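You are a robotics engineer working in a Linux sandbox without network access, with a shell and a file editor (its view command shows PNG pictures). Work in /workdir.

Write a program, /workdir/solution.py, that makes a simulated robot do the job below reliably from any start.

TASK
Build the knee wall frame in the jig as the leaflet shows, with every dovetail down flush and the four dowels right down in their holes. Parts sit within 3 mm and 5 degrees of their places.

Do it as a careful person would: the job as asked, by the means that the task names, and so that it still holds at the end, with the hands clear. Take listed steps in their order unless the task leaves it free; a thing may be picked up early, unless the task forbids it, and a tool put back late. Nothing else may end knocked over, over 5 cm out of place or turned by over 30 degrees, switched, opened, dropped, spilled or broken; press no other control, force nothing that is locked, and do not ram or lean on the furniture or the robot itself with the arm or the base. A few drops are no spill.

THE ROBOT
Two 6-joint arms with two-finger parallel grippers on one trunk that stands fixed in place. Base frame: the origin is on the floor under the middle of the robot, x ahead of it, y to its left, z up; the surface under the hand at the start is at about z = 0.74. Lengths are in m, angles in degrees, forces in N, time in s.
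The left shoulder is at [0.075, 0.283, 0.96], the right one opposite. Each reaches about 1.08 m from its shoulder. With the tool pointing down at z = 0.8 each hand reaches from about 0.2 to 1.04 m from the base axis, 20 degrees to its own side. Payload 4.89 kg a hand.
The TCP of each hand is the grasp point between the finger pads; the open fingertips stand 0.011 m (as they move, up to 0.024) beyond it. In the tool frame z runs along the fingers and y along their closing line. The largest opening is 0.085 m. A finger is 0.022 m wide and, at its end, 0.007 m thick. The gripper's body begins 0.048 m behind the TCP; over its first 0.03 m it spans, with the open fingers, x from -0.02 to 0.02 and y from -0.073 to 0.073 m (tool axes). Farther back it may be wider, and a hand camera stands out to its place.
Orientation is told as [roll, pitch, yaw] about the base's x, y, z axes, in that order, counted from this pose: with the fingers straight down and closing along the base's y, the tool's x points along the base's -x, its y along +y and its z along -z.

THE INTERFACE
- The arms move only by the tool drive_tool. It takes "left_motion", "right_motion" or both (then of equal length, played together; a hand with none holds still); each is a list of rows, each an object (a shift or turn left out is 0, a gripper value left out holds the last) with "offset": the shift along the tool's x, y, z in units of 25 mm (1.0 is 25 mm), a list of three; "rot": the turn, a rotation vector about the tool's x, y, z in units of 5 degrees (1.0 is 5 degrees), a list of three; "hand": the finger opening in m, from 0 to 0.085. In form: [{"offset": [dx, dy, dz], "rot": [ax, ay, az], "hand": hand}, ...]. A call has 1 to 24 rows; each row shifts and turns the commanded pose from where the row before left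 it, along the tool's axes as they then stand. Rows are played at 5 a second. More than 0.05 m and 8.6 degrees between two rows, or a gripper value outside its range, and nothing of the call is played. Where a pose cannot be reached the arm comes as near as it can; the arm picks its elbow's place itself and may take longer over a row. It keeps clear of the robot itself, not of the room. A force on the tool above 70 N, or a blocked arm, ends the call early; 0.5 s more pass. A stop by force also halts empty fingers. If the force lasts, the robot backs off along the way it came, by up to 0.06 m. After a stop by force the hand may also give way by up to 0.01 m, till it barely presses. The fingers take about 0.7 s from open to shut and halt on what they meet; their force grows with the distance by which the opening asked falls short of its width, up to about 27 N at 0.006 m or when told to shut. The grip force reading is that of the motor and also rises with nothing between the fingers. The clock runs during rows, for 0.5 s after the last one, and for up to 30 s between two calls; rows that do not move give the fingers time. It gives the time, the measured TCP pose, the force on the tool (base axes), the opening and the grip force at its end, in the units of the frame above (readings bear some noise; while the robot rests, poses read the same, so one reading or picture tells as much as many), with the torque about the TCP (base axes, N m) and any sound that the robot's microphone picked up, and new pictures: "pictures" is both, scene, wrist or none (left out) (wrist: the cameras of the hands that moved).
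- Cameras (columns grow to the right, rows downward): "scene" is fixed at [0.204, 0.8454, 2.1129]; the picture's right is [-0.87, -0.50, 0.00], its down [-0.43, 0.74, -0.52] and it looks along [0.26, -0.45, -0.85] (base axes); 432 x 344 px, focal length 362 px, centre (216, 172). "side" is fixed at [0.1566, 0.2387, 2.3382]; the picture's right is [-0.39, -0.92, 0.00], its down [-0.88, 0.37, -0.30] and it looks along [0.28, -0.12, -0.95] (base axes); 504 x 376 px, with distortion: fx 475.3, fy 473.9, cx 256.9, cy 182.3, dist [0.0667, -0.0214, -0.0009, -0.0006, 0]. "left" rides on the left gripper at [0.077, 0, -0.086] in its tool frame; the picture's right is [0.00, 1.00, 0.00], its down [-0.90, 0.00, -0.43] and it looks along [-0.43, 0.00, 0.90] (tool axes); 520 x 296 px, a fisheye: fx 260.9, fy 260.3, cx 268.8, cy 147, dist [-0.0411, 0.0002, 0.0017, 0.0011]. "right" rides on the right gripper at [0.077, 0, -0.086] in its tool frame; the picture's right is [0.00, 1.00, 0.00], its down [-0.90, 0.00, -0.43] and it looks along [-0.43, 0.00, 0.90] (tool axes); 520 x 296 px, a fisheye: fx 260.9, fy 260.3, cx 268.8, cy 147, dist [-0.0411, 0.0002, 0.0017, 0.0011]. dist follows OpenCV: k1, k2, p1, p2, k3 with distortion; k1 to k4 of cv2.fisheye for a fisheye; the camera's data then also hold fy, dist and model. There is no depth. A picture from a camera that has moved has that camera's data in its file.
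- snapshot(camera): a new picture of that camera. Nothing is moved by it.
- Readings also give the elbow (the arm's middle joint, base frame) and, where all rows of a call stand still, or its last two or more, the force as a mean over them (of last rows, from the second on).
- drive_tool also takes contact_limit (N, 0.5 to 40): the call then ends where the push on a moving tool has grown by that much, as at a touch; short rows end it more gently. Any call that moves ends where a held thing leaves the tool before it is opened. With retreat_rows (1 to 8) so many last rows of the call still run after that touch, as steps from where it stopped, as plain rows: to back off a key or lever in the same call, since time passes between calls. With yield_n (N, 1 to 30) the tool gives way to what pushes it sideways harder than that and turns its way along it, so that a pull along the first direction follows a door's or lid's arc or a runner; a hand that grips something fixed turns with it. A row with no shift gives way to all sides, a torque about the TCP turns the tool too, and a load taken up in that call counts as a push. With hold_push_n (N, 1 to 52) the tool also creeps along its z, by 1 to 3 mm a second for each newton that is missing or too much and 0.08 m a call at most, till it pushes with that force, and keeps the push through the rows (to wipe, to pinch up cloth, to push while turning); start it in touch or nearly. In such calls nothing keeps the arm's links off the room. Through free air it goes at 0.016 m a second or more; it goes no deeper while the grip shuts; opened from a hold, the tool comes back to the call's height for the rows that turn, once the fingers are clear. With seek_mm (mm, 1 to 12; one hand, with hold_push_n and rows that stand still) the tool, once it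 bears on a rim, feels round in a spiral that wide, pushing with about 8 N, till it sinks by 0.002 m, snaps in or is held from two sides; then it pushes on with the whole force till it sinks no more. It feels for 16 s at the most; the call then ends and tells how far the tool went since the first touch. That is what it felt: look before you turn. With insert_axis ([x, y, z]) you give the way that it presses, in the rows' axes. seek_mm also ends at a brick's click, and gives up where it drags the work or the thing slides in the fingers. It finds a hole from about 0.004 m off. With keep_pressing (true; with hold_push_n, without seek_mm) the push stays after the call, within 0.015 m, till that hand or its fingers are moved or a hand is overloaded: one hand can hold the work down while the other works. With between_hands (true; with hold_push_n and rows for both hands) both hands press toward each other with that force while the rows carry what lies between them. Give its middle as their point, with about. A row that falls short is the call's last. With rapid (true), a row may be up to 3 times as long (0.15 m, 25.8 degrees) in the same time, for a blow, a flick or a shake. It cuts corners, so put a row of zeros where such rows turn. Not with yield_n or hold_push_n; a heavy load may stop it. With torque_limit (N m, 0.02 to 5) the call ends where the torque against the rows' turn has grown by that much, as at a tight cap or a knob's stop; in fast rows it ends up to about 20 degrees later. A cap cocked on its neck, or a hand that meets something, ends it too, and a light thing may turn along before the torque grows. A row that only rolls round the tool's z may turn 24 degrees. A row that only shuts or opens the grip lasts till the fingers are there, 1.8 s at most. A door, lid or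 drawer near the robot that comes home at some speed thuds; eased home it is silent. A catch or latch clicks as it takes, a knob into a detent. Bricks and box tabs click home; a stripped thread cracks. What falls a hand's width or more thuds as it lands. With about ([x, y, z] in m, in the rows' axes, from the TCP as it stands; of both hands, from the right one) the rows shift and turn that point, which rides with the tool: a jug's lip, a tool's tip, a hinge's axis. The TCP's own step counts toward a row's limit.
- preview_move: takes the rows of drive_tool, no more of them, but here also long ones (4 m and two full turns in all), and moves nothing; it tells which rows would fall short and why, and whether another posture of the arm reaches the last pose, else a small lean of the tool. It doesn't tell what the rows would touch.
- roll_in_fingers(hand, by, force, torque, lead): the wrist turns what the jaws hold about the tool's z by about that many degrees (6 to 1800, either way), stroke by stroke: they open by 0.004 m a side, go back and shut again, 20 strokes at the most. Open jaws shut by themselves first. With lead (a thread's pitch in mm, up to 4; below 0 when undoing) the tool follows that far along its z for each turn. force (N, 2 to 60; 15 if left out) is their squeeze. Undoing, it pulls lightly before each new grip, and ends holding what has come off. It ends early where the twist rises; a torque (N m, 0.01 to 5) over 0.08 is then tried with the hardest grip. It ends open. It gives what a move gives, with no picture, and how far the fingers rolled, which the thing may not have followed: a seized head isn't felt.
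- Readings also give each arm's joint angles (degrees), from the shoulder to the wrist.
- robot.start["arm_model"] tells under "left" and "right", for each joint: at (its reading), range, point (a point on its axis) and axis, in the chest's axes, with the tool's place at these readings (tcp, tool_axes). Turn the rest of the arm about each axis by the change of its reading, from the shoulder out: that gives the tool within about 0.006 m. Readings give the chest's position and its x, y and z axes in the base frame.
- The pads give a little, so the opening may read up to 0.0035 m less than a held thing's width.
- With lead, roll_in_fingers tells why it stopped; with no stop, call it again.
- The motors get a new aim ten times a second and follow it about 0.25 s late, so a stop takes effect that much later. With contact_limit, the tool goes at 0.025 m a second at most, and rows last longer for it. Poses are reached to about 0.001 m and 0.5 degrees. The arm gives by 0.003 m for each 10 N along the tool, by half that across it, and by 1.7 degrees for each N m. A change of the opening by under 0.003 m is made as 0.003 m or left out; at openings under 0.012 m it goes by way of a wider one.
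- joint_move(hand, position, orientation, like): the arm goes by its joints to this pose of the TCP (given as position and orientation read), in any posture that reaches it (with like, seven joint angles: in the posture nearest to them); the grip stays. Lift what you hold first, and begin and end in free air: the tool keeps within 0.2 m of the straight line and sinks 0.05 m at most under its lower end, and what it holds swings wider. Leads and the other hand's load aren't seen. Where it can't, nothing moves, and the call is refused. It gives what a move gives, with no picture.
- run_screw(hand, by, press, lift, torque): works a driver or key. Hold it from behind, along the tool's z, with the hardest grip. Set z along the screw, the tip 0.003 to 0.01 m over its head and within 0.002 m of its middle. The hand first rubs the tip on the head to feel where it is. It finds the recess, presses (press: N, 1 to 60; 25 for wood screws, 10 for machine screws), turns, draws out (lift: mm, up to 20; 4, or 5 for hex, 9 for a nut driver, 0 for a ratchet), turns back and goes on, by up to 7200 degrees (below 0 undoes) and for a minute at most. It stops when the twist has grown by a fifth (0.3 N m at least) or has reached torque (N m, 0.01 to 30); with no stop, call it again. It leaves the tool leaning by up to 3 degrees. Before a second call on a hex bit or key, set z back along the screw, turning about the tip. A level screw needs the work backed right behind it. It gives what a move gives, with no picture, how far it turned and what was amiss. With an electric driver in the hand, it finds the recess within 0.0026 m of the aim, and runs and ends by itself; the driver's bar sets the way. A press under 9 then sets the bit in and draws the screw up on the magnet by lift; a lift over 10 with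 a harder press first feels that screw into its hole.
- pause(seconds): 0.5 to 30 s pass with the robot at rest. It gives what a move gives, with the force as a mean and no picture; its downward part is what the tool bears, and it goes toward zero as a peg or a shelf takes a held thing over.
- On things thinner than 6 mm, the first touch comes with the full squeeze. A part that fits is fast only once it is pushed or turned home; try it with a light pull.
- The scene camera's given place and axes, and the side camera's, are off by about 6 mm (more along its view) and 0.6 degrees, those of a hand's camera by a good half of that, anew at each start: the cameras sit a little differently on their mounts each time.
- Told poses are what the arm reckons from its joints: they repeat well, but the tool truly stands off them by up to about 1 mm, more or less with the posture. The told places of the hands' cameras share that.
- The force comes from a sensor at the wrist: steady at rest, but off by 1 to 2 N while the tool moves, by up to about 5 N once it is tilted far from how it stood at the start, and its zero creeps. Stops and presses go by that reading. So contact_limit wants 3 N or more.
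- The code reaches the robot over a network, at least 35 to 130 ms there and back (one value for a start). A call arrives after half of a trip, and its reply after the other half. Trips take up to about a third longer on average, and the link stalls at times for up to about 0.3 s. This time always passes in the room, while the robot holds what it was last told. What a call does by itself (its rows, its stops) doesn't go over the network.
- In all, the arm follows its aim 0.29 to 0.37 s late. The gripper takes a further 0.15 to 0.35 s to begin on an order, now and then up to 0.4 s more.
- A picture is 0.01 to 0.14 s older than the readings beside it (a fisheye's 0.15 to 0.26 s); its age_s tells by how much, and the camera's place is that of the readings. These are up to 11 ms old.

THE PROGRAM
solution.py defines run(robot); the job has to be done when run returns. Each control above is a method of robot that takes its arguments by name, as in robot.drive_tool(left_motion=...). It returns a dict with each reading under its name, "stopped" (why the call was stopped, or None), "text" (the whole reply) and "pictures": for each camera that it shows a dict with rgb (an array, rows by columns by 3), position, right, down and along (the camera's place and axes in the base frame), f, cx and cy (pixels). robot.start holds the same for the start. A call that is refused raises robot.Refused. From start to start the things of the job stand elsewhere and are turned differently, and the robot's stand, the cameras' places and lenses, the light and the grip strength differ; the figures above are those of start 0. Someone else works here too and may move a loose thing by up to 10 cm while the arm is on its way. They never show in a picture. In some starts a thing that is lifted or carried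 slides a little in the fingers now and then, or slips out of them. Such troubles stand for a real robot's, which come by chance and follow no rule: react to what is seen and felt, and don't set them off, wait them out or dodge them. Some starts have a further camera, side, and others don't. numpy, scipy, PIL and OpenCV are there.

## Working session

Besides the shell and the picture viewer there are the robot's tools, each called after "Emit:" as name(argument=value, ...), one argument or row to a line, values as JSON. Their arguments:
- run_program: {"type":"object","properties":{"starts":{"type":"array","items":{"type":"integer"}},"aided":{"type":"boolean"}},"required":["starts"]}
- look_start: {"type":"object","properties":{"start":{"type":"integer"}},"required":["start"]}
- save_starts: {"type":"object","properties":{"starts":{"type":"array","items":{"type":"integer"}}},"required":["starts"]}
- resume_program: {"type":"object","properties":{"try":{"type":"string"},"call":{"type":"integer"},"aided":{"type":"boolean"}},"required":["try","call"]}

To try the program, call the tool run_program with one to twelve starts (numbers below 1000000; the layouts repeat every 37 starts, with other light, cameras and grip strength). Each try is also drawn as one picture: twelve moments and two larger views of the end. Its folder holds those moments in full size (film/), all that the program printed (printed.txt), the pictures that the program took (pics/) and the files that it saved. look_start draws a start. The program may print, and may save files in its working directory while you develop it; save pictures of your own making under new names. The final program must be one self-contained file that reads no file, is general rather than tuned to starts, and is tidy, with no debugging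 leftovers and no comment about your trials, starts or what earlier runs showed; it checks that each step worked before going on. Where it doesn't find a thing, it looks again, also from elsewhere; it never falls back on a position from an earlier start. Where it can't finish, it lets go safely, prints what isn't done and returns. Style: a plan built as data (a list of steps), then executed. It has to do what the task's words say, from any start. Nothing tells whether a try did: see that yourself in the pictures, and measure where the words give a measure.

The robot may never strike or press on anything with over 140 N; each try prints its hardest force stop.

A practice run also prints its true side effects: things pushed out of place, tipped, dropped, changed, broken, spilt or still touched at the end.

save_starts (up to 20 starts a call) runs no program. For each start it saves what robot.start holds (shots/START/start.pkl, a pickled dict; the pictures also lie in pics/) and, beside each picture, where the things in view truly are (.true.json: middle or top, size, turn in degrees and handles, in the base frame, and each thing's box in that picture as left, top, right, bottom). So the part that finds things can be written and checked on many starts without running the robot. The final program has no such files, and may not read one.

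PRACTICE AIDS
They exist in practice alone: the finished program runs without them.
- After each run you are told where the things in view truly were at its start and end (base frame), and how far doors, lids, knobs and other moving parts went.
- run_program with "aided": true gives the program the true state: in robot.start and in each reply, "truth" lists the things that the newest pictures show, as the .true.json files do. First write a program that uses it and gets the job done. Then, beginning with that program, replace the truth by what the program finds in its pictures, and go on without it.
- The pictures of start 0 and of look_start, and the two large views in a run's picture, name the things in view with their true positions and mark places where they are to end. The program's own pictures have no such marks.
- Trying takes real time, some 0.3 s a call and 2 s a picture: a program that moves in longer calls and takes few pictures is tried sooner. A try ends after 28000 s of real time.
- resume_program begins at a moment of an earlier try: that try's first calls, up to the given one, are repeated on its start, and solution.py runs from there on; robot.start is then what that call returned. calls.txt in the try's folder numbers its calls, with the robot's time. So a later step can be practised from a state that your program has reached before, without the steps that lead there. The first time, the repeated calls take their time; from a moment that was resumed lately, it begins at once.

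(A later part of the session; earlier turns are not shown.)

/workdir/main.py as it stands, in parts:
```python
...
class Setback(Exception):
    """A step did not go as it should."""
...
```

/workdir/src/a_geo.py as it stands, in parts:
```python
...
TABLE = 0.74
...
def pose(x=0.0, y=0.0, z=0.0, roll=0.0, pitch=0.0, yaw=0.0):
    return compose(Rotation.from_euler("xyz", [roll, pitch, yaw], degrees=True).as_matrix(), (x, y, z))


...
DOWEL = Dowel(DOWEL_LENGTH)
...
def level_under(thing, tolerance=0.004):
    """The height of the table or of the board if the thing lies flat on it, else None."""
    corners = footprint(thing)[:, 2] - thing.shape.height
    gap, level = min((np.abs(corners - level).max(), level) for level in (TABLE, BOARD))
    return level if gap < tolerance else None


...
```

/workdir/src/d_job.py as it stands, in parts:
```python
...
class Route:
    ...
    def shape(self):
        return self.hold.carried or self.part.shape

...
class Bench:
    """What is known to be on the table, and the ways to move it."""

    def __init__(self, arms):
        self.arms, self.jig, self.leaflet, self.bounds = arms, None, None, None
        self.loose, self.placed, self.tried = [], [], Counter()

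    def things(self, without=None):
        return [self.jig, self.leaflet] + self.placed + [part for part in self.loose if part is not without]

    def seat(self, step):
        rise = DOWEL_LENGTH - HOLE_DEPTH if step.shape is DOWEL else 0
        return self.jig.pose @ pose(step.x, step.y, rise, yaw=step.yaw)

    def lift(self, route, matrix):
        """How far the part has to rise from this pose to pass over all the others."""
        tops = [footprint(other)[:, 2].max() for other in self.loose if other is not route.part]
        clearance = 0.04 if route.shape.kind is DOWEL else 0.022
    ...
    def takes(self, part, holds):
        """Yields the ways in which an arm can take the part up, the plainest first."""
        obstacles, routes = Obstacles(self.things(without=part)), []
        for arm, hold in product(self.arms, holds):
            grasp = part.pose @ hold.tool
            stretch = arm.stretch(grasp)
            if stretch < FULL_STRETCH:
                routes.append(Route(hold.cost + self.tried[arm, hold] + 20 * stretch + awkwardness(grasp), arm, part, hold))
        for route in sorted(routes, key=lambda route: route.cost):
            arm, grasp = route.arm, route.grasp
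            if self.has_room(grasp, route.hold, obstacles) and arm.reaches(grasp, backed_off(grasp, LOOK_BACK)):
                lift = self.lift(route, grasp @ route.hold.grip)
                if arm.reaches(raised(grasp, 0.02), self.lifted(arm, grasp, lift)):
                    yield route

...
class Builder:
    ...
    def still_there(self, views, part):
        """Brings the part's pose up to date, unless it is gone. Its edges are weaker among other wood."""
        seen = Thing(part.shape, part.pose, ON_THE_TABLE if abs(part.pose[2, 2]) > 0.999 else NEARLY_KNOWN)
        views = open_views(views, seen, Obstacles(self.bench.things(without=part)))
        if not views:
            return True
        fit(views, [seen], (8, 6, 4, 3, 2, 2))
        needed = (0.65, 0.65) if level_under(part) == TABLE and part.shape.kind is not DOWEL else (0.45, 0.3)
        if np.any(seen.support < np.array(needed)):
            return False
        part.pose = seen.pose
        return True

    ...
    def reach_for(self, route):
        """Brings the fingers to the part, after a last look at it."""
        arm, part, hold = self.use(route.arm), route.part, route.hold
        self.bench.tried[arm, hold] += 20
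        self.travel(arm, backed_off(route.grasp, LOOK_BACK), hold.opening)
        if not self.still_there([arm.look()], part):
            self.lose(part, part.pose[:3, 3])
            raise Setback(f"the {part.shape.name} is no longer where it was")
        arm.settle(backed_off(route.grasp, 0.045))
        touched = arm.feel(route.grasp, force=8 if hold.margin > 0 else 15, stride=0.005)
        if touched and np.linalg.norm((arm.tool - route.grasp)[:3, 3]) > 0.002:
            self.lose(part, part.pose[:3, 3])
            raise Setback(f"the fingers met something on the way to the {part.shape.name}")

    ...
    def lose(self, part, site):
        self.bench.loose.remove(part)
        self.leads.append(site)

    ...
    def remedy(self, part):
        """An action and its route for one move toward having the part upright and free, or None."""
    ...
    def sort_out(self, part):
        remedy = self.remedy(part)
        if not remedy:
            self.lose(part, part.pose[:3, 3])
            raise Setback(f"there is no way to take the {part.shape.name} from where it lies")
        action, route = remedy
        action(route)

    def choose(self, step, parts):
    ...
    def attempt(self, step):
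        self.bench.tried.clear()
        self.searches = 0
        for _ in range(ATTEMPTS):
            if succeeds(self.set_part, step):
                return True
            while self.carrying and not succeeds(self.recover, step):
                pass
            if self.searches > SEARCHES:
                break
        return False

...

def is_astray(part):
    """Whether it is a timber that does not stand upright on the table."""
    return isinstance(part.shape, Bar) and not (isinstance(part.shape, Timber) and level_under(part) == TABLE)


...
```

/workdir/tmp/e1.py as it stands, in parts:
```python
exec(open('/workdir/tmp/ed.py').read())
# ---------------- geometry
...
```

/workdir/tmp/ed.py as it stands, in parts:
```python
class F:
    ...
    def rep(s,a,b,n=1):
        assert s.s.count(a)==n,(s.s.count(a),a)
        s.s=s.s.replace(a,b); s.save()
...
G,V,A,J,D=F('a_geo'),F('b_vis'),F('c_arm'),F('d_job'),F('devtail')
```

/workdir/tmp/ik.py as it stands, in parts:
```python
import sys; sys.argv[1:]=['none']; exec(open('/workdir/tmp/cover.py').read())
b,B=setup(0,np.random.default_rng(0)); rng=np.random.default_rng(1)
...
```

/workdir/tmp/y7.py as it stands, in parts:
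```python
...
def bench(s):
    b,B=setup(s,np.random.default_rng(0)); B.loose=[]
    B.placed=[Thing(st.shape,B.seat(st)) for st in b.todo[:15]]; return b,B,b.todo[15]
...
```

```bash
cd /workdir; cat src/a_geo.py
```

```text
"""Builds the dovetailed knee wall frame in its jig and sets its four dowels.

Everything is found and measured with the two hand cameras, by fitting the known shapes of the
things to the edges in the pictures. Poses are 4 x 4 matrices, lengths are in m and angles in
degrees. A thing's origin is the middle of its top, with x along it and z up.
"""
from collections import Counter
from copy import copy
from dataclasses import dataclass, replace
from functools import cache, cached_property
from itertools import combinations, islice, product

import cv2
import numpy as np
from scipy import ndimage
from scipy.spatial.transform import Rotation

TABLE = 0.74
WIDTH, HEIGHT, TAIL = 0.038, 0.063, 0.0145
BOARD = TABLE + 0.012
FRAME_TOP = BOARD + HEIGHT
DOWEL_RADIUS, DOWEL_LENGTH, DOWEL_CHAMFER = 0.006, 0.065, 0.002
HOLE_RADIUS, HOLE_DEPTH = 0.0064, 0.040
RACKED_DOWEL_TOP = TABLE + 0.070
WIDE_OPEN = 0.085
TRAVEL_HEIGHT = TABLE + 0.19
HAND_LENGTH, FULL_STRETCH, LOWEST_WRIST, NEAREST_WRIST = 0.249, 0.93, TABLE + 0.12, 0.28
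LOOK_BACK = 0.14
ROLL_ANGLE, MOST_TIP = 64, 30
ATTEMPTS, SEARCHES = 10, 2


# ---------------------------------------------------------------- poses

def pose(x=0.0, y=0.0, z=0.0, roll=0.0, pitch=0.0, yaw=0.0):
    return compose(Rotation.from_euler("xyz", [roll, pitch, yaw], degrees=True).as_matrix(), (x, y, z))


def compose(rotation, position):
    matrix = np.eye(4)
    matrix[:3, :3], matrix[:3, 3] = rotation, position
    return matrix


def twisted(twist):
    """The pose for a shift (three values) and a rotation vector in degrees (three more)."""
    return compose(cv2.Rodrigues(np.radians(twist[3:]))[0], twist[:3])


def twist_between(start, end):
    step = inverse(start) @ end
    return np.r_[step[:3, 3], Rotation.from_matrix(step[:3, :3]).as_rotvec(degrees=True)]


def inverse(matrix):
    return compose(matrix[:3, :3].T, -matrix[:3, :3].T @ matrix[:3, 3])


def apply(matrix, points):
    return np.asarray(points) @ matrix[:3, :3].T + matrix[:3, 3]


def raised(matrix, rise):
    return pose(z=rise) @ matrix


def unit(vectors):
    return vectors / (np.linalg.norm(vectors, axis=-1, keepdims=True) + 1e-12)


def ramp(values, low, high):
    return np.clip((values - low) / (high - low), 0, 1)


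def wrap(angle):
    return (angle + 180) % 360 - 180


def heading(matrix):
    return np.degrees(np.arctan2(matrix[1, 0], matrix[0, 0]))


FINGERS_DOWN = pose(pitch=180)


# ---------------------------------------------------------------- room for the hand

def box(low, high, frame=np.eye(4)):
    """A box as the pose of its middle and its half sizes."""
    return frame @ pose(*np.add(low, high) / 2), np.subtract(high, low) / 2


def box_points(low, high, spacing):
    counts = np.ceil(np.subtract(high, low) / spacing).astype(int) + 1
    return np.array(list(product(*map(np.linspace, low, high, counts))))


def fingertip_reach(opening):
    """How far the fingertips stand beyond the TCP."""
    return 0.024 - 0.0572 * (0.995 - np.sqrt(1 - (opening / 0.1144 - 0.1) ** 2))


FINGER_SECTIONS = [(0, 0.007, 0.011), (0.006, 0.0125, 0.012), (0.009, 0.014, 0.012), (0.018, 0.014, 0.012),
                   (0.028, 0.014, 0.012), (0.037, 0.014, 0.012), (0.041, 0.0195, 0.013), (0.047, 0.031, 0.014),
                   (0.055, 0.037, 0.017), (0.063, 0.043, 0.018), (0.072, 0.05, 0.018), (0.088, 0.064, 0.018)]
PALM_POINTS = np.vstack([box_points((-0.018, -0.04, -0.078), (0.018, 0.04, -0.048), 0.02),
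                         box_points((-0.04, -0.04, -0.25), (0.04, 0.04, -0.08), 0.04),
                         box_points((0.045, -0.03, -0.12), (0.1, 0.03, -0.07), 0.03)])


@cache
def hand_points(*openings):
    """Points all over the hand and its camera, in the tool's frame, with the fingers at these openings."""
    fingers = [(k * half_width, side * min(opening / 2 + share * thickness, 0.073), fingertip_reach(opening) - back)
               for opening, (back, thickness, half_width), k, side, share
               in product(openings, FINGER_SECTIONS, (-1, 0, 1), (1, -1), (0, 0.5, 1))]
    return np.vstack([fingers, PALM_POINTS])


def hidden_by(boxes, eye, points):
    """Which of the points cannot be seen from the eye."""
    ends = np.vstack([eye, points + 0.004 * unit(eye - points)])
    hidden = np.zeros(len(points), bool)
    for middle, half in boxes:
        local = apply(inverse(middle), ends)
        low, high = ((side * half - local[0]) / (local[1:] - local[0] + 1e-12) for side in (1, -1))
        enters, leaves = np.minimum(low, high).max(axis=1), np.maximum(low, high).min(axis=1)
        hidden |= np.maximum(enters, 0) < np.minimum(leaves, 1)
    return hidden


class Obstacles:
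    """The boxes that some things fill, widened by a berth."""

    def __init__(self, things, berth=0.0):
        self.boxes = [(thing.pose @ middle, half + (berth, berth, 0))
                      for thing in things for middle, half in thing.shape.boxes]
        self.frames, self.halves = map(np.array, zip(*((inverse(middle), half) for middle, half in self.boxes)))

    def distances(self, points):
        """How far each point is from the nearest box; below zero inside one."""
        local = self.frames[:, :3, :3] @ points.T + self.frames[:, :3, 3:]
        return (np.abs(local) - self.halves[..., None]).max(axis=1).min(axis=0)

    def room(self, tool, points):
        """The least gap between points that ride with the tool and the boxes or the table."""
        points = apply(tool, points)
        return min(self.distances(points).min(), points[:, 2].min() - TABLE)


# ---------------------------------------------------------------- shapes

@dataclass
class Edges:
    """Points on a thing's edges as one camera sees them, in the thing's own frame."""
    points: np.ndarray
    along: np.ndarray
    outward: np.ndarray
    weight: np.ndarray
    crosswise: np.ndarray


@dataclass(eq=False)
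class Hold:
    """A way to take a thing: the tool's pose in the thing's frame, and the carried shape's in the tool's.

    The fingers come with the opening and shut to the span; the margin is the room that they need.
    """
    cost: float
    tool: np.ndarray
    opening: float
    span: float
    margin: float
    carried: object = None
    grip: np.ndarray = None

    def __post_init__(self):
        if self.grip is None:
            self.grip = inverse(self.tool)

    @property
    def points(self):
        return hand_points(self.opening, self.span or self.opening)

    @property
    def lowest_point(self):
        """How low the hand gets in the frame of the carried shape."""
        return apply(inverse(self.grip), self.points)[:, 2].min()


def trace(corners, spacing=0.003):
    """Points and directions along a closed outline that runs anticlockwise round the material."""
    points, along = [], []
    for start, end in zip(corners, np.roll(corners, -1, axis=0)):
        length = np.linalg.norm(end - start)
        count = max(1, int((length - 0.003) / spacing))
        margin = min(0.0015 / length, 0.4)
        share = margin + (np.arange(count) + 0.5) / count * (1 - 2 * margin)
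        points.append(start + share[:, None] * (end - start))
        along.append(np.tile((end - start) / length, (count, 1)))
    points, along = (np.pad(np.vstack(rows), ((0, 0), (0, 1))) for rows in (points, along))
    return points, along, np.cross(along, [0, 0, 1])


class Bar:
    """A timber as it lies, known by the outline of its upper face."""
    colour, contrast, push, sink = (1, 0, 0), 0.10, 11, 0.004

    def __init__(self, name, body, length, width, height, outline):
        self.name, self.body, self.length, self.width, self.height = name, body, length, width, height
        self.boxes = [box((-length / 2, -width / 2, -height), (length / 2, width / 2, 0))]
        self.points, self.along, self.outward = trace(np.array(outline))
        self.crosswise = np.abs(self.points[:, 1]) < width / 2 - 1e-4
        self.end_holds = self.holds_at((body / 2 - 0.012, 0.012 - body / 2), (0, 20, -20), (0,))
        beside = [pose(end * (length / 2 + 0.017), 0, fingertip_reach(0) + 0.016 - height, yaw=flip) @ FINGERS_DOWN
                  for end, flip in product((1, -1), (0, 180))]
        self.pushes = [Hold(400, tool, 0, 0, 0.002) for tool in beside]
        self.face = body, width

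    def edges(self, eye):
        """Where a side shows beyond the outline the edge is weaker and counts less."""
        sight = eye - self.points
        side_angle = self.height * np.sum(sight * self.outward, axis=1) / np.sum(sight ** 2, axis=1)
        weight = np.select([side_angle < 0.003, side_angle < 0.014], [1.0, 0.05], 0.4)
        return Edges(self.points, self.along, self.outward, weight, self.crosswise)

    def poses_under(self, face):
        """The poses that it may have if its upper face is seen roughly at this pose."""
        return [face @ pose(shift) for shift in np.arange(-1, 1, 0.02) * self.body / 5]

    def holds_at(self, shifts, tilts=range(-20, 51, 10), rolls=(0, 10, -10, 18, -18)):
        """Leaning the hand gains reach. Narrow or shallow holds are for where other things are close."""
        styles = [(0, 0.012, 0.011, 0.003), (25, 0.012, 0.005, 0.001), (40, 0, 0.005, 0.0005), (120, 0, 0.005, -0.004)]
        holds = []
        for (cost, depth, play, margin), shift, tilt, roll in product(styles, shifts, tilts, rolls):
            if abs(shift) < self.body / 2 - 0.01 and not (roll and (cost or shift != shifts[0])):
                tool = pose(shift, 0, -depth * np.cos(np.radians(tilt)) ** 2, pitch=tilt) @ FINGERS_DOWN
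                cost += abs(tilt) + 6 * abs(roll) + 1000 * min(abs(shift), 0.05)
                holds += [Hold(cost, turned @ pose(roll=roll), self.width + play, self.width, margin, grip=inverse(turned))
                          for turned in (tool, pose(yaw=180) @ tool)]
        return holds


class Timber(Bar):
    """An upright member of the frame; sockets are given as (place along it, side)."""

    def __init__(self, name, body, sockets=(), tails=True):
        self.kind, self.sockets, self.tails = self, sockets, tails
        outline = np.vstack([self._half(body / 2, 1), -self._half(body / 2, -1)])
        super().__init__(name, body, body + 2 * TAIL * tails, WIDTH, HEIGHT, outline)
        self.symmetries, self.push = (0,) if sockets else (0, 180), 11 if tails else 18
        self.holds = self.holds_at((0, 0.012, -0.012, 0.025, -0.025, 0.045, -0.045))
        self.solid, self.on_side = Solid(self, outline), Toppled(self, HEIGHT, WIDTH)
        self.guises = [self, self.on_side, Toppled(self, WIDTH, HEIGHT)] + [self.solid] * (body < 0.1)

    def _half(self, end, side):
        face, floor = WIDTH / 2, WIDTH / 2 - 0.0153
        corners = [(end, face)]
        for x in sorted((x * side for x, s in self.sockets if s == side), reverse=True):
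            corners += [(x + 0.0087, face), (x + 0.0127, floor), (x - 0.0127, floor), (x - 0.0087, face)]
        corners.append((-end, face))
        if self.tails:
            corners += [(-end, 0.008), (-end - TAIL, 0.012), (-end - TAIL, -0.012), (-end, -0.008)]
        return np.array(corners)


class Solid(Bar):
    """A timber known by all its edges: as it is seen in the hand, or when it stands on its end."""

    def __init__(self, timber, outline):
        super().__init__(timber.name, timber.body, timber.length, WIDTH, HEIGHT, outline)
        self.kind, self.face = timber, (HEIGHT, WIDTH)
        self.holds = self.holds_at((0, 0.012, -0.012), range(-70, 71, 10))
        end, tip, side, (x, y, z) = timber.body / 2, timber.length / 2, WIDTH / 2, np.eye(3)
        knee, foot = (end, side, -0.045), (end - 0.0025 * timber.tails, side, -HEIGHT)
        corner, flank = (tip, 0.0103, -0.037), unit(y - 0.27 * x)
        quarter = [((end, side, 0), knee, x, y), (knee, foot, x, y), (foot, foot * (x + z), x, -z), (foot, foot * (y + z), y, -z)]
        if timber.tails:
            quarter += [((tip, 0.012, 0), corner, x, flank), (corner, corner * (x + z), x, -z),
                        (corner, (end, 0.0065, -0.04), flank, -z)]
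        rows = [(point, along, z, outward) for point, along, outward in zip(self.points, self.along, self.outward)]
        for edge, mirror in product(quarter, product((1, -1), (1, -1), (1,))):
            start, stop, *normals = np.array(edge) * mirror
            count = int(np.linalg.norm(stop - start) / 0.004)
            rows += [(start + (k + 0.5) / count * (stop - start), unit(stop - start), *normals) for k in range(count)]
        self.points, self.along, *self.normals = np.array(rows).transpose(1, 0, 2)
        self.cores = [box(np.add(foot, (0, -0.001, 0.001)) * (-1, -1, 1), (foot[0], side - 0.001, -0.001)),
                      box((0.001 - tip, -0.008, -0.036), (tip - 0.001, 0.008, -0.001))]

    def edges(self, eye):
        """An edge counts most where just one of its two faces shows."""
        first, second = (np.sum(unit(eye - self.points) * normal, axis=1) for normal in self.normals)
        lesser, (_, y, z) = np.minimum(first, second), self.points.T
        weight = np.select([lesser < 0.01, lesser < 0.06], [1.0, 0.05], 0.4) * np.where(z < 0, 0.5, 1)
        outward = np.where((first < second)[:, None], *self.normals)
        shown = (np.maximum(first, second) > 0.1) & ~hidden_by(self.cores, eye, self.points)
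        return Edges(self.points, self.along, outward, weight * shown, np.abs(y) < WIDTH / 2 - 1e-4)

    def poses_under(self, face):
        return [face @ pose(shift, pitch=-90) @ pose(-end, 0, HEIGHT / 2)
                for shift, end in product(np.arange(-0.02, 0.02, 0.001), (self.body / 2, self.length / 2))]


class Toppled(Bar):
    """A timber that lies upside down, or on its side with its top toward +y."""
    symmetries = (0,)

    def __init__(self, timber, width, height):
        self.kind, end, face = timber, timber.body / 2, width / 2
        foot = end - 0.0025 * timber.tails
        if width > height and timber.tails:
            half = [(foot, -face), (end, 0.018 - face), (end, face - 0.04), (end + TAIL, face - 0.037), (end + TAIL, face)]
        else:
            half = [(foot, -face), (foot, face)]
        super().__init__(timber.name, timber.body, timber.length, width, height, half + [(-x, y) for x, y in half[::-1]])
        self.points[np.abs(self.points[:, 0]) > end + 1e-4, 2] = -0.008
        shifts = (0.024, -0.024, 0.045, -0.045) if timber.sockets else (0, 0.012, -0.012, 0.025, -0.025)
        self.holds = self.holds_at(shifts)
        tips = [pose(shifts[0] * side, 0, fingertip_reach(width) - 0.011, yaw=flip) @ FINGERS_DOWN
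                for side, flip in product((1, -1), (0, 180))]
        self.fingertip_holds = [Hold(0, tool, width + 0.008, width, 0.001) for tool in tips]


class Jig:
    """The board with its twelve chamfered stops and the rack; the origin is the middle of the frame's top."""
    colour, contrast = (1, 0, -1), 0.15
    stops = [(a * x, b * y, wide, long) for a in (1, -1) for b in (1, -1) for x, y, wide, long in
             [(0.2106, 0.160, 0.02, 0.06), (0.1514, 0.161, 0.02, 0.036), (0.181, 0.2507, 0.032, 0.02)]]
    profile = np.array([(0.0, -0.063), (0.0, -0.049), (0.0035, -0.041)])

    def __init__(self):
        square = np.array([(1, 1), (-1, 1), (-1, -1), (1, -1)]) / 2
        self.outlines = [square * (wide, long) + (x, y) for x, y, wide, long in self.stops]
        self.points, self.along, self.outward = map(np.vstack, zip(*map(trace, self.outlines)))
        self.boxes = [box((*outline[2], -0.075), (*outline[0], -0.041)) for outline in self.outlines]
        self.boxes += [box((-0.229, -0.27, -0.1), (0.229, 0.27, -0.063)),
                       box((0.25, -0.22, -0.1), (0.29, -0.04, -0.05)), box((0.259, -0.242, -0.1), (0.281, -0.018, -0.071))]

    def edges(self, eye):
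        rings = np.array([self.points - inset * self.outward + (0, 0, z) for inset, z in self.profile])
        sight = rings - eye
        outermost = np.argmax(np.sum(sight * self.outward, axis=2) / -sight[..., 2], axis=0)
        points = rings[outermost, np.arange(len(outermost))]
        return Edges(points, self.along, self.outward, np.where(outermost, 1.0, 0.1), self.along[:, 0] != 0)


class Dowel:
    """A standing dowel, known by its silhouette down to the depth to which it is exposed."""
    name, colour, contrast, push, sink = "dowel", (1, -1.15, 0), 0.05, 9, 0.004
    length = width = 2 * DOWEL_RADIUS
    body, height = length, DOWEL_LENGTH
    symmetries = range(0, 360, 20)
    boxes = [box((-DOWEL_RADIUS, -DOWEL_RADIUS, -DOWEL_LENGTH), (DOWEL_RADIUS, DOWEL_RADIUS, 0))]

    def __init__(self, exposed, kind=None):
        self.exposed, self.kind = exposed, kind or self
        self.holds = [self._hold(tilt, turn) for tilt, turn in product(range(-20, 51, 10), self.symmetries)]

    def _hold(self, tilt, turn):
        """So shallow that the fingertips clear the frame when the dowel is right down."""
        depth = 0.0225 - 0.010 * np.cos(np.radians(tilt)) - 0.011 * abs(np.sin(np.radians(tilt)))
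        tool = pose(z=-depth, pitch=tilt) @ FINGERS_DOWN @ pose(z=-0.014)
        return Hold(abs(tilt), pose(yaw=turn) @ tool, 0.028, self.width, 0.001, self.kind, inverse(tool))

    def edges(self, eye):
        toward, off_axis = np.arctan2(eye[1], eye[0]), np.hypot(eye[0], eye[1])
        graze, heights = np.arccos(DOWEL_RADIUS / max(off_axis, DOWEL_RADIUS)), -np.arange(0.004, self.exposed - 0.003, 0.002)
        rows = [(toward + side * graze, DOWEL_RADIUS, z, 0) for side, z in product((1, -1), heights)]
        for end, z in [(1, 0)] + [(-1, -DOWEL_LENGTH)] * (self.exposed >= DOWEL_LENGTH):
            beyond = end * (eye[2] - z)
            inset = DOWEL_CHAMFER * (abs(beyond) < off_axis)
            rows += [(toward + np.pi * (beyond > 0) + arc, DOWEL_RADIUS - inset, z - end * (DOWEL_CHAMFER - inset), end)
                     for arc in np.linspace(-1, 1, 9)]
        angle, radius, z, end = np.array(rows).T
        x, y, at_end = np.cos(angle), np.sin(angle), end != 0
        along = np.where(at_end[:, None], np.c_[-y, x, 0 * x], [0, 0, 1])
        return Edges(np.c_[radius * x, radius * y, z], along, unit(np.c_[x, y, end]), np.where(at_end, 1, 0.3), at_end)


class LyingDowel:
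    """A dowel on its side.

    Taken near an end with the hand at a slant, it can be stood up in the air. Any other hold only
    serves to lay it somewhere else, and where there is room for none it is pushed along by its end.
    """
    name, colour, contrast, push, sink = Dowel.name, Dowel.colour, Dowel.contrast, 5, -0.002
    length, width, height = DOWEL_LENGTH, 2 * DOWEL_RADIUS, 2 * DOWEL_RADIUS
    boxes = [box((-length / 2, -DOWEL_RADIUS, -height), (length / 2, DOWEL_RADIUS, 0))]
    standing = pose(length / 2, 0, -DOWEL_RADIUS, pitch=90)
    plays = [(0, 0.016), (30, 0.007)]
    rolls_and_skews = [(0, 0), (20, 0), (-20, 0)] + [(0, side * skew) for skew in (25, 45, 60) for side in (1, -1)]

    def __init__(self, kind):
        self.kind, self.end_holds = kind, []
        self.slanted_holds, self.pushes = list(self._slanted_holds()), list(self._pushes())
        self.holds = [hold for hold in self._holds() if hold.lowest_point + self.height > hold.margin]

    def _slanted_holds(self):
        for turn, flip, (cost, play), slant in product((0, 180), (0, 180), self.plays, (55, 45, 35)):
            corner = apply(pose(pitch=slant), (0.011, 0, 0))
            tool = pose(*(0.0095, 0, -0.005) + np.abs(corner)) @ self._tool(pose(pitch=slant), 0, 0, self.width, flip)
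            yield Hold(cost + abs(slant - 50), pose(yaw=turn) @ tool, self.width + play, self.width, 0.0005,
                       self.kind, inverse(tool) @ self.standing)

    def _holds(self):
        """By its sides or by its ends. Pads that come askew square the dowel up as they shut."""
        bites = [(0, 0.005), (0, 0.0025), (0.004, 0.0035), (0.008, 0.0035)]
        for turn, flip, (cost, play), lean, (aside, bite) in product((0, 180), (0, 180), self.plays, range(0, 61, 15), bites):
            cost += lean / 2 + 2000 * (aside + 0.005 - bite)
            for side in (1, -1):
                tool = self._tool(pose(pitch=lean, yaw=turn + 90), side * aside, bite, self.length, flip)
                yield Hold(cost + 20, tool, self.length + play, self.length, 0.0005)
            square = self._tool(pose(pitch=lean), aside, bite, self.width, flip)
            for x, (roll, skew) in product((0, 0.012, -0.012, 0.024, -0.024), self.rolls_and_skews):
                if not skew or abs(x) < 0.02:
                    tool = pose(x, 0, -DOWEL_RADIUS, roll, 0, skew) @ raised(square, DOWEL_RADIUS)
                    passage = (self.width + 0.022 * abs(np.sin(np.radians(skew)))) / np.cos(np.radians(skew))
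                    yield Hold(cost + abs(roll) + abs(skew) + 800 * abs(x), pose(yaw=turn) @ tool, passage + play, self.width,
                               0.0005, grip=inverse(pose(yaw=turn) @ pose(x) @ square if skew else pose(yaw=turn) @ tool))

    def _pushes(self):
        """With the shut fingers or, in a narrow gap, with one of the open ones."""
        leans = [(0, 0), (0, 20), (0, -15)] + [(side * roll, 0) for roll in (6, 12, 25) for side in (1, -1)]
        for turn, y, (roll, pitch) in product((0, 180), (0, 0.0025, -0.0025, 0.005, -0.005), leans):
            frame = pose(yaw=turn) @ pose(self.length / 2 + 0.016, y, 0, roll, pitch)
            for (opening, finger), bite, yaw in product([(0, 0), (WIDE_OPEN, 0.047), (WIDE_OPEN, -0.047)],
                                                        (0.005, 0.001), range(0, 360, 90)):
                tool = self._tool(frame, 0, bite, opening, yaw) @ pose(y=finger)
                yield Hold(2000 * (abs(y) - bite) + 200 * opening + abs(roll + pitch) / 2, tool, opening, 0, 0.0005)

    @staticmethod
    def _tool(frame, aside, bite, span, yaw):
        """The tool for a frame on the axis, with the pads' middles aside of it and their tips beyond it by the bite."""
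        return pose(z=-DOWEL_RADIUS) @ frame @ FINGERS_DOWN @ pose(aside, 0, bite - fingertip_reach(span), yaw=yaw)

    def edges(self, eye):
        edges, turn = self.kind.edges(apply(inverse(self.standing), eye)), self.standing[:3, :3].T
        return Edges(apply(self.standing, edges.points), edges.along @ turn, edges.outward @ turn,
                     edges.weight, edges.crosswise)


class Hole:
    """The mouth of a dowel hole."""
    colour, contrast = (-1, 0, 0), 0.15

    def edges(self, eye):
        angle = np.linspace(0, 2 * np.pi, 24, endpoint=False)
        radial = np.c_[np.cos(angle), np.sin(angle), 0 * angle]
        return Edges(radial * HOLE_RADIUS, np.cross([0, 0, 1], radial), radial, np.ones(24), np.arange(24) % 2 > 0)


class Leaflet:
    """The front of the leaflet, an A3 tent card; the origin is the middle of its lower edge."""
    colour, contrast = (0, 0, 1), 0.08
    half_width, slope = 0.21, np.array([0.097, 0, 0.28])
    boxes = [box((0, -half_width, -0.1), (0.2, half_width, 0.3), pose(pitch=19.1))]

    def edges(self, eye):
        runs = [((0, -self.half_width, 0.005), (0, 2 * self.half_width, 0), (-1, 0, 0))]
        runs += [((0, side * self.half_width, 0), 0.7 * self.slope, (0, side, 0)) for side in (1, -1)]
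        share = np.linspace(0.05, 0.95, 20)
        points = np.vstack([start + np.outer(share, run) for start, run, _ in runs])
        along, outward = (np.repeat([run[k] for run in runs], len(share), axis=0) for k in (1, 2))
        return Edges(points, unit(along), outward, np.ones(len(points)), outward[:, 1] != 0)


PLATE = Timber("wall plate", 0.480, [(x, 1) for x in (-0.221, -0.101, 0, 0.101, 0.221)], tails=False)
END_STUD = Timber("end stud", 0.323, [(0, 1)])
JAMB_STUD = Timber("jamb stud", 0.323, [(0, 1), (-0.088, -1), (0.088, -1)])
HATCH_RAIL = Timber("hatch rail", 0.163, [(0, 1)])
NOGGING = Timber("nogging", 0.081)
JACK_STUD = Timber("jack stud", 0.054)
DOWEL = Dowel(DOWEL_LENGTH)
RACKED_DOWEL, SET_DOWEL = Dowel(0.038, DOWEL), Dowel(DOWEL_LENGTH - HOLE_DEPTH, DOWEL)
LYING_DOWEL, JIG, HOLE, LEAFLET = LyingDowel(DOWEL), Jig(), Hole(), Leaflet()

ON_THE_TABLE = (0.02, 0.02, 1e-5, 0.01, 0.01, 10)
ANY_WAY = (0.004, 0.004, 0.002, 2, 1, 3)
NEARLY_KNOWN = (0.001, 0.001, 0.001, 0.5, 0.5, 0.5)


@dataclass(eq=False)
class Thing:
    """A shape at a pose. Slack is how far a fit may move it, as a twist in its own frame."""
    shape: object
    pose: np.ndarray
    slack: tuple = ON_THE_TABLE
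    support: tuple = (0.0, 0.0)


def bulk(shape, inset=0.0):
    """Points all through a part, in its own frame."""
    middle, half = shape.boxes[0]
    return apply(middle, box_points(inset - half, half - inset, 0.03))


def level_under(thing, tolerance=0.004):
    """The height of the table or of the board if the thing lies flat on it, else None."""
    corners = footprint(thing)[:, 2] - thing.shape.height
    gap, level = min((np.abs(corners - level).max(), level) for level in (TABLE, BOARD))
    return level if gap < tolerance else None


def footprint(thing, margin=0.0):
    square = np.array([(1, 1, 0), (-1, 1, 0), (-1, -1, 0), (1, -1, 0)])
    return apply(thing.pose, square * (thing.shape.length / 2 + margin, thing.shape.width / 2 + margin, 0))


# ---------------------------------------------------------------- the plan

@dataclass(eq=False)
class Step:
    """One part to set, with its place relative to the middle of the frame's top."""
    shape: object
    x: float
    y: float
    yaw: float = 0.0

    def __str__(self):
        return f"{self.shape.name} at ({self.x:+.3f}, {self.y:+.3f}) in the jig"


def build_plan():
    """The leaflet's order. A timber's sockets (the jamb's single one) face its own +y."""
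    return [
        Step(PLATE, 0.181, 0, 90), Step(PLATE, -0.181, 0, -90),
        Step(END_STUD, 0, -0.221, 0), Step(END_STUD, 0, 0.221, 180),
        Step(JAMB_STUD, 0, -0.101, 180), Step(JAMB_STUD, 0, 0.101, 0),
        Step(NOGGING, 0, -0.161, 90), Step(NOGGING, 0, 0.161, 90),
        Step(HATCH_RAIL, 0.088, 0, -90), Step(HATCH_RAIL, -0.088, 0, 90),
        Step(JACK_STUD, 0.1345, 0, 0), Step(JACK_STUD, -0.1345, 0, 0),
        Step(DOWEL, -0.189, -0.161), Step(DOWEL, 0.189, -0.161),
        Step(DOWEL, 0.189, 0.161), Step(DOWEL, -0.189, 0.161),
    ]
```

```bash
cd /workdir; cat mk.sh hk.sh tmp/ed.py; cat tmp/ok.py; cat tmp/cover.py; cat tmp/t3.py
```

```text
#!/bin/bash
cd /workdir; cat src/a_geo.py src/b_vis.py src/c_arm.py src/d_job.py > main.py
if [ "$1" = final ]; then cp main.py solution.py; else cat main.py src/devtail.py > solution.py; fi
python3 -m py_compile solution.py && wc -l main.py
#!/bin/bash
cd /workdir; ./mk.sh; cat src/harness.py >> solution.py; echo "SEED = $1; CHANCE = $2" >> solution.py
class F:
    def __init__(s,n): s.p=f'/workdir/src/{n}.py'; s.s=open(s.p).read()
    def rep(s,a,b,n=1):
        assert s.s.count(a)==n,(s.s.count(a),a)
        s.s=s.s.replace(a,b); s.save()
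    def between(s,a,b,new):
        assert s.s.count(a)==1,a
        i=s.s.index(a); j=s.s.index(b,i); s.s=s.s[:i]+new+s.s[j:]; s.save()
    def save(s): open(s.p,'w').write(s.s)
G,V,A,J,D=F('a_geo'),F('b_vis'),F('c_arm'),F('d_job'),F('devtail')
import sys,glob,re
for f in sorted(glob.glob(f'/workdir/runs/{sys.argv[1]}_*/log.txt')):
    t=open(f).read(); print(f.split('/')[-2],'DONE' if 'built and dow' in t else 'FAIL','slips',len(re.findall(r'^#.*held thing left',t,re.M)),'forced',t.count('FORCED'),'sites',t.count('SITE'),'roll',t.count('ROLL'),'aside',t.count('ASIDE'),'slide',t.count('SLIDE'),re.findall(r'cpu \d+',t))
# planner coverage over modelled drops: FILE [all|timber|dowel|i,j,k] 
__name__='x'; exec(open('/workdir/tmp/t3.py').read())
SH={s.name:s for s in (PLATE, END_STUD, JAMB_STUD, HATCH_RAIL, NOGGING, JACK_STUD, DOWEL)}
def _p(m): return ' '.join(f'{x:.0f}' for x in np.r_[m[:3,3]*1e3,Rotation.from_matrix(m[:3,:3]).as_euler('xyz',degrees=True)])
def flat(t):
    lv=level_under(t,0.002)
    return t if lv is None else Thing(t.shape,pose(*t.pose[:2,3],lv+t.shape.height,yaw=heading(t.pose)))
def guise(sh,m):
    if sh is DOWEL:
        if abs(m[2,2])>0.9:
            if m[2,2]<0: m=m@pose(z=-0.065,roll=180)
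            return Thing(RACKED_DOWEL if abs(m[2,3]-0.81)<1e-4 else DOWEL,pose(*m[:3,3]) if m[2,2]>0.999 else m)
        x,y,z=m[:3,2]*np.sign(m[2,2]+1e-9)
        return flat(Thing(LYING_DOWEL,pose(*apply(m,(0,0,-0.0325)),pitch=-np.degrees(np.arcsin(z)),yaw=np.degrees(np.arctan2(y,x)))@pose(z=DOWEL_RADIUS)))
    up=m[2,:3]; k=np.abs(up).argmax()
    if k==0 and sh.body<0.1: return Thing(sh.solid,m)
    if abs(up[2])>=abs(up[1]): return flat(Thing(sh,m) if up[2]>0 else Thing(sh.guises[2],m@pose(z=-HEIGHT,roll=180)))
    if up[1]<0: m=m@pose(yaw=180)
    return flat(Thing(sh.on_side,m@pose(0,WIDTH/2,-HEIGHT/2,yaw=0)@compose(np.array([[-1,0,0],[0,0,1],[0,1,0]]).T,(0,0,0))))
def to_timber(t,rng):
    sh=t.shape.kind
    if t.shape is sh.on_side: m=t.pose@inverse(pose(0,WIDTH/2,-HEIGHT/2)@compose(np.array([[-1,0,0],[0,0,1],[0,1,0]]).T,(0,0,0)))
    elif isinstance(t.shape,Toppled): m=t.pose@inverse(pose(z=-HEIGHT,roll=180))
    else: m=t.pose
    return m
def tag(t): return t.shape.name[:5]+('/side' if isinstance(t.shape,Toppled) and t.shape.width>0.05 else '/down' if isinstance(t.shape,Toppled) else '/end' if isinstance(t.shape,Solid) else '/lying' if t.shape is LYING_DOWEL else '')
def load(c):
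    b,B=setup(c['s'],np.random.default_rng(0)); B.leaflet.pose=c['leaflet']; orig=[t.pose[:3,3] for t in B.loose]
    B.placed=[Thing(st.shape,B.seat(st)) for st in b.todo[:c['k']]]; del b.todo[:c['k']]
    B.loose=[guise(SH[n],m) for n,m in c['loose']]
    return b,B,[t for i,t in enumerate(B.loose) if i==0 or is_astray(t) or min(np.linalg.norm(t.pose[:3,3]-o) for o in orig)>0.004]
def play(c):
    b,B,hot=load(c); out=[]; first=tag(hot[0])+' '+_p(inverse(B.jig.pose)@hot[0].pose)
    if any(t.pose[2,3]<0.7 for t in hot): return first,['FLOOR'],None
    while any(t in B.loose for t in hot):
        st=b.todo[0]; done=None
        if not any(t.shape.kind is st.shape or is_astray(t) for t in hot if t in B.loose): done=[t for t in B.loose if t.shape.kind is st.shape][0]
        for _ in range(0 if done else 10):
            parts=[t for t in B.loose if t.shape.kind is st.shape]
            stray=max(filter(is_astray,B.loose),key=lambda t:t.pose[2,3],default=None)
            if not(stray and stray.shape is not st.shape) and (r:=b.choose(st,[stray] if stray else parts)): done=r.part; break
            part=stray or parts[0]; rem=b.remedy(part)
            if not rem: return first,out+['FAIL '+tag(part)+' '+_p(inverse(B.jig.pose)@part.pose)],(b,B,part)
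            act,r=rem; name=act.__name__[:5]; t=r.part
            if name=='roll_':
                edge=t.pose@pose(0,-t.shape.width/2,-t.shape.height); n=guise(t.shape.kind,edge@pose(roll=90)@inverse(edge)@to_timber(t,None))
            else: n=flat(Thing(r.shape.kind if isinstance(r.shape,Solid) else r.shape,r.seat))
            t.shape,t.pose=n.shape,n.pose; out.append(name+('*' if t is not part else '')); hot.append(t)
        if not done: return first,out+['FAIL loop'],None
        B.loose.remove(done); B.placed.append(Thing(st.shape,B.seat(st))); b.todo.pop(0)
    return first,out,None
if sys.argv[1]!='none':
  C=pickle.load(open(f'/workdir/tmp/drops_{sys.argv[1]}.pkl','rb')); sel=sys.argv[2]
  idx=[int(x) for x in sel.split(',')] if sel[0].isdigit() else [i for i,c in enumerate(C) if sel=='all' or (c['k']>=12)==(sel=='dowel')]
  for i in idx[::int(sys.argv[3]) if len(sys.argv)>3 else 1]:
    t0=time.time(); first,out,_=play(C[i]); print(i,f"s{C[i]['s']} k{C[i]['k']}",first,'|',*out,f'| {time.time()-t0:.0f}s',flush=True)
import sys,pickle,time
sys.path.insert(0,'/workdir/tmp')
exec(open('/workdir/main.py').read())
from lay import truth
class R: pass
NM={s.name.split()[-1] if s is NOGGING else s.name:s for s in (PLATE, END_STUD, JAMB_STUD, HATCH_RAIL, NOGGING, JACK_STUD)}
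def setup(s,rng,lf=(0.30,0.22)):
    r=R(); r.start=pickle.load(open(f'/workdir/shots/{s}/start.pkl','rb')); b=Builder(r,build_plan()); T=truth(s); B=b.bench
    d=min([t['centre'] for t in T if 'dowel' in t['name']],key=lambda c:c[1]); B.jig=Thing(JIG,pose(d[0]-0.27,d[1]+0.198,FRAME_TOP))
    B.leaflet=Thing(LEAFLET, B.jig.pose@pose(*lf,TABLE-FRAME_TOP))
    B.loose+=[Thing(RACKED_DOWEL,pose(d[0],d[1]+0.045*k,0.81)) for k in range(4)]
    for t in T:
        if 'dowel' in t['name']: pass
        else: B.loose.append(Thing([v for k,v in NM.items() if k in t['name']][0],pose(*t['centre'][:2],0.803,yaw=t['yaw']+180*rng.integers(2))))
    covered = np.vstack([apply(B.jig.pose, JIG.points), apply(B.leaflet.pose, 2*LEAFLET.slope)[None]] + [footprint(part) for part in B.loose])
    B.bounds = covered[:, :2].min(axis=0), covered[:, :2].max(axis=0)
    return b,B
if __name__=='__main__':
  rng=np.random.default_rng(int(sys.argv[1]))
  for s in range(int(sys.argv[2]),37,int(sys.argv[3])):
    b,B=setup(s,rng,(0.26,0.20) if len(sys.argv)>4 else (0.30,0.22)); out=[]; t0=time.time()
    while b.todo:
        st=b.todo[0]
        ro=b.choose(st,[p for p in B.loose if p.shape.kind is st.shape])
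        if ro:
            B.loose.remove(ro.part); yaw,lean=yaw_and_lean(ro.grasp)
            if ro.hold.cost>10 or ro.cost>500: out.append(f'{st.shape.name[:4]}:{ro.arm.name[0]} c{ro.hold.cost:.0f} l{lean[0]:.0f},{lean[1]:.0f}'+(' TWIN' if ro.cost>500 else ''))
        else: out.append('FAIL '+str(st))
        B.placed.append(Thing(st.shape,B.seat(st))); b.todo.pop(0)
    print(s,round(time.time()-t0),'|'.join(out))
```

```bash
cd /workdir; cp -r src old/src_v6; python3 - <<'E'
exec(open('/workdir/tmp/ed.py').read())
J.rep('''        needed = (0.65, 0.65) if level_under(part) == TABLE and part.shape.kind is not DOWEL else (0.45, 0.3)
''','''        needed = (0.65, 0.65) if stands_ready(part) else (0.45, 0.3)
''')
J.rep('''def is_astray(part):
    """Whether it is a timber that does not stand upright on the table."""
    return isinstance(part.shape, Bar) and not (isinstance(part.shape, Timber) and level_under(part) == TABLE)
''','''def stands_ready(part):
    """Whether it is a timber that stands upright on the table."""
    return isinstance(part.shape, Timber) and level_under(part) == TABLE


def is_astray(part):
    return isinstance(part.shape, Bar) and not stands_ready(part)
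''')
J.rep('''np.linalg.norm((arm.tool - route.grasp)[:3, 3]) > 0.002:''','''np.linalg.norm((arm.tool - route.grasp)[:3, 3]) > 0.002 - min(hold.margin, 0):''')
J.rep('''    """What is known to be on the table, and the ways to move it."""

    def __init__(self, arms):
        self.arms, self.jig, self.leaflet, self.bounds = arms, None, None, None
        self.loose, self.placed, self.tried = [], [], Counter()
''','''    """What is known to be on the table, and the ways to move it.

    Holds for which the fingers have to wedge two parts apart are kept as a last resort.
    """

    def __init__(self, arms):
        self.arms, self.jig, self.leaflet, self.bounds = arms, None, None, None
        self.loose, self.placed, self.tried, self.may_wedge = [], [], Counter(), False
''')
J.rep('''        for arm, hold in product(self.arms, holds):
            grasp = part.pose @ hold.tool
''','''        for arm, hold in product(self.arms, [hold for hold in holds if hold.margin > 0 or self.may_wedge]):
            grasp = part.pose @ hold.tool
''')
J.rep('''        remedy = self.remedy(part)
        if not remedy:
            self.lose(part, part.pose[:3, 3])
            raise Setback(f"there is no way to take the {part.shape.name} from where it lies")
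        action, route = remedy
        action(route)
''','''        if remedy := self.remedy(part):
            action, route = remedy
            action(route)
        elif self.bench.may_wedge:
            self.lose(part, part.pose[:3, 3])
            raise Setback(f"there is no way to take the {part.shape.name} from where it lies")
        self.bench.may_wedge = not remedy
''')
J.rep('''        self.bench.tried.clear()
        self.searches = 0
''','''        self.bench.tried, self.bench.may_wedge, self.searches = Counter(), False, 0
''')
s=open('/workdir/tmp/cover.py').read()
s=s.replace('''            if not rem: return first''','''            if not rem and not B.may_wedge: B.may_wedge=True; out.append('W'); continue
            B.may_wedge=False
            if not rem: return first''').replace('''        if not done: return first,out+['FAIL loop'],None
''','''        if not done: return first,out+['FAIL loop'],None
        B.may_wedge=False
''')
open('/workdir/tmp/cover.py','w').write(s)
E
./mk.sh; cat src/devtail.py; ls tmp/*.txt tmp/*.log 2>/dev/null | head -30
```

```text
1999 main.py


# ======== development logging
import pickle as _pk, time as _tm, traceback as _tb, builtins as _bi
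_LOG, _REC = [], []
def _log(*a): _LOG.append(' '.join(str(x) for x in a))
def _f(v, k=1000, n=1): return '[' + ' '.join(f'{x*k:.{n}f}' for x in np.ravel(v)) + ']'
def _p(m): return _f(m[:3, 3]) + _f(Rotation.from_matrix(m[:3, :3]).as_euler('xyz', degrees=True), 1)
class _Proxy:
    def __init__(s, r): s.r, s.start, s.Refused, s.n = r, r.start, r.Refused, 0
    def __getattr__(s, name):
        def call(**kw):
            s.n += 1
            try: R = getattr(s.r, name)(**kw)
            except s.Refused as e:
                _REC.append(str(e)); _log(f'#{s.n} REFUSED', e); raise
            c = dict(R); c['pictures'] = {k: {a: b for a, b in v.items() if a != 'rgb'} for k, v in (R.get('pictures') or {}).items()}; _REC.append(c)
            h = 'left' if 'left_motion' in kw else 'right'
            o = {k: v for k, v in kw.items() if 'motion' not in k}
            if 'pictures' in o: _log(f'#{s.n} pic {h}', [(t['name'][:5], t['centre'], t['yaw'], t['tilt']) for t in R.get('truth', []) if np.linalg.norm(np.subtract(t['centre'], R[h + '_position'])[:2]) < 0.06] or '')
            else: _log(f'#{s.n} {h[0]} t{R["t"]:.0f} n{len(kw.get(h + "_motion", []))}', _f(R[h + '_position']), _f(R[h + '_orientation'], 1), 'F' + _f(R[h + '_contact_force'], 1), 'T' + _f(R[h + '_wrist_torque'], 1, 2), f'g{R[h + "_finger_gap"]*1000:.1f}', o or '', R['stopped'] or '')
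            return R
        return call
_fit = fit
_quiet = [0]
def fit(views, things, *a, **k):
    P = [t.pose for t in things]; _fit(views, things, *a, **k)
    if k.get('calibrate'): _log('   calib', _p(things[0].pose), _f(things[0].support, 1, 2), [_f(twist_between(np.eye(4), c.mount) * [1e3, 1e3, 1e3, 1, 1, 1], 1, 2) for c in dict.fromkeys(v.camera for v in views)])
    elif not _quiet[0]:
        for t, p in zip(things, P):
            _log('   fit', 'held' if k.get('held') else '', getattr(t.shape, 'name', type(t.shape).__name__), 'moved', _f(twist_between(p, t.pose) * [1e3, 1e3, 1e3, 1, 1, 1], 1, 2), 'sup', _f(t.support, 1, 2), _p(t.pose), ('tool ' + _p(inverse(views[0].tool) @ t.pose)) if k.get('held') else '')
def _wrap(cls, name, before=None, after=None):
    old = getattr(cls, name)
    def new(s, *a, **k):
        if before: before(s, *a)
        r = old(s, *a, **k)
        if after: after(s, r, *a)
        return r
    setattr(cls, name, new)
def _q(n): _quiet[0] += n
def _n(t): return t.shape.name[:5] + ('' if not isinstance(t.shape, Toppled) else '/side' if t.shape.width > 0.05 else '/down') + ('/lying' if t.shape is LYING_DOWEL else '')
def _stock(s): _log('   stock', '; '.join(_n(t) + _p(t.pose) + _f(t.support, 1, 2) for t in s.bench.loose))
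_find_held = find_held
def find_held(view, shape, grip):
    _q(1); t = _find_held(view, shape, grip); _q(-1)
    _log('   held', type(shape).__name__, *(('moved', _f(twist_between(view.tool @ grip, t.pose) * [1e3, 1e3, 1e3, 1, 1, 1], 1, 1), 'sup', _f(t.support, 1, 2), _p(t.pose), 'tool', _p(inverse(view.tool) @ t.pose)) if t else ('NONE', _p(grip))))
    return t
_wrap(Builder, 'survey', lambda s, *a: _q(1), lambda s, r, *a: (_q(-1), _stock(s)))
_seen = []
def _insp(s, r, site):
    _q(-1); _log('   found', '; '.join(_n(t) + _p(t.pose) + _f(t.support, 1, 2) for t in s.bench.loose if t not in _seen), 'unknown', _f(r), 'missing', [k.name for k in s.missing().elements()])
    T = {(t['name'][:10], tuple(t['centre']), t['yaw'], t['tilt']) for R in _REC[-14:] if isinstance(R, dict) for t in R.get('truth', []) if np.linalg.norm(np.subtract(t['centre'], site)[:2]) < 0.3 and (t['tilt'] > 1 or not 0.77 < t['centre'][2] < 0.81)}
    if T: _log('   truth', T)
def _insp0(s, site): _q(1); _seen[:] = s.bench.loose; _log('   SITE', _f(site))
_wrap(Builder, 'inspect', _insp0, _insp)
_wrap(Builder, 'set_part', lambda s, st: _log('==', st))
_wrap(Builder, 'roll_over', lambda s, st: _log('   ROLL'))
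_wrap(Builder, 'move_aside', lambda s, st: _log('   ASIDE'))
_wrap(Builder, 'slide', lambda s, st: _log('   SLIDE'))
_wrap(Builder, 'reach_for', lambda s, r: _log('   route', _n(r.part), r.arm.name, 'cost', round(r.cost), 'open', round(r.hold.opening, 3), 'grip', _p(r.hold.grip), 'grasp', _p(r.grasp @ FINGERS_DOWN), 'seat', _p(r.seat) if r.seat is not None else ''))
def print(*a): _log('!!', *a); _bi.print(*[str(x)[:150] for x in a])
_run = run
def run(robot):
    t0 = _tm.process_time()
    try: _run(_Proxy(robot))
    except BaseException: _log(_tb.format_exc()); _bi.print(_tb.format_exc()[-600:])
    finally:
        _log('cpu', round(_tm.process_time() - t0))
        open('log.txt', 'w').write('\n'.join(_LOG) + '\n')
        st = dict(robot.start); st['pictures'] = {}
        _pk.dump((st, _REC), open('rec.pkl', 'wb'))
tmp/c0.txt
tmp/c1.txt
tmp/cd0.txt
tmp/cd1.txt
tmp/ct0.txt
tmp/o0.txt
tmp/o1.txt
tmp/o2.txt
tmp/o3.txt
```

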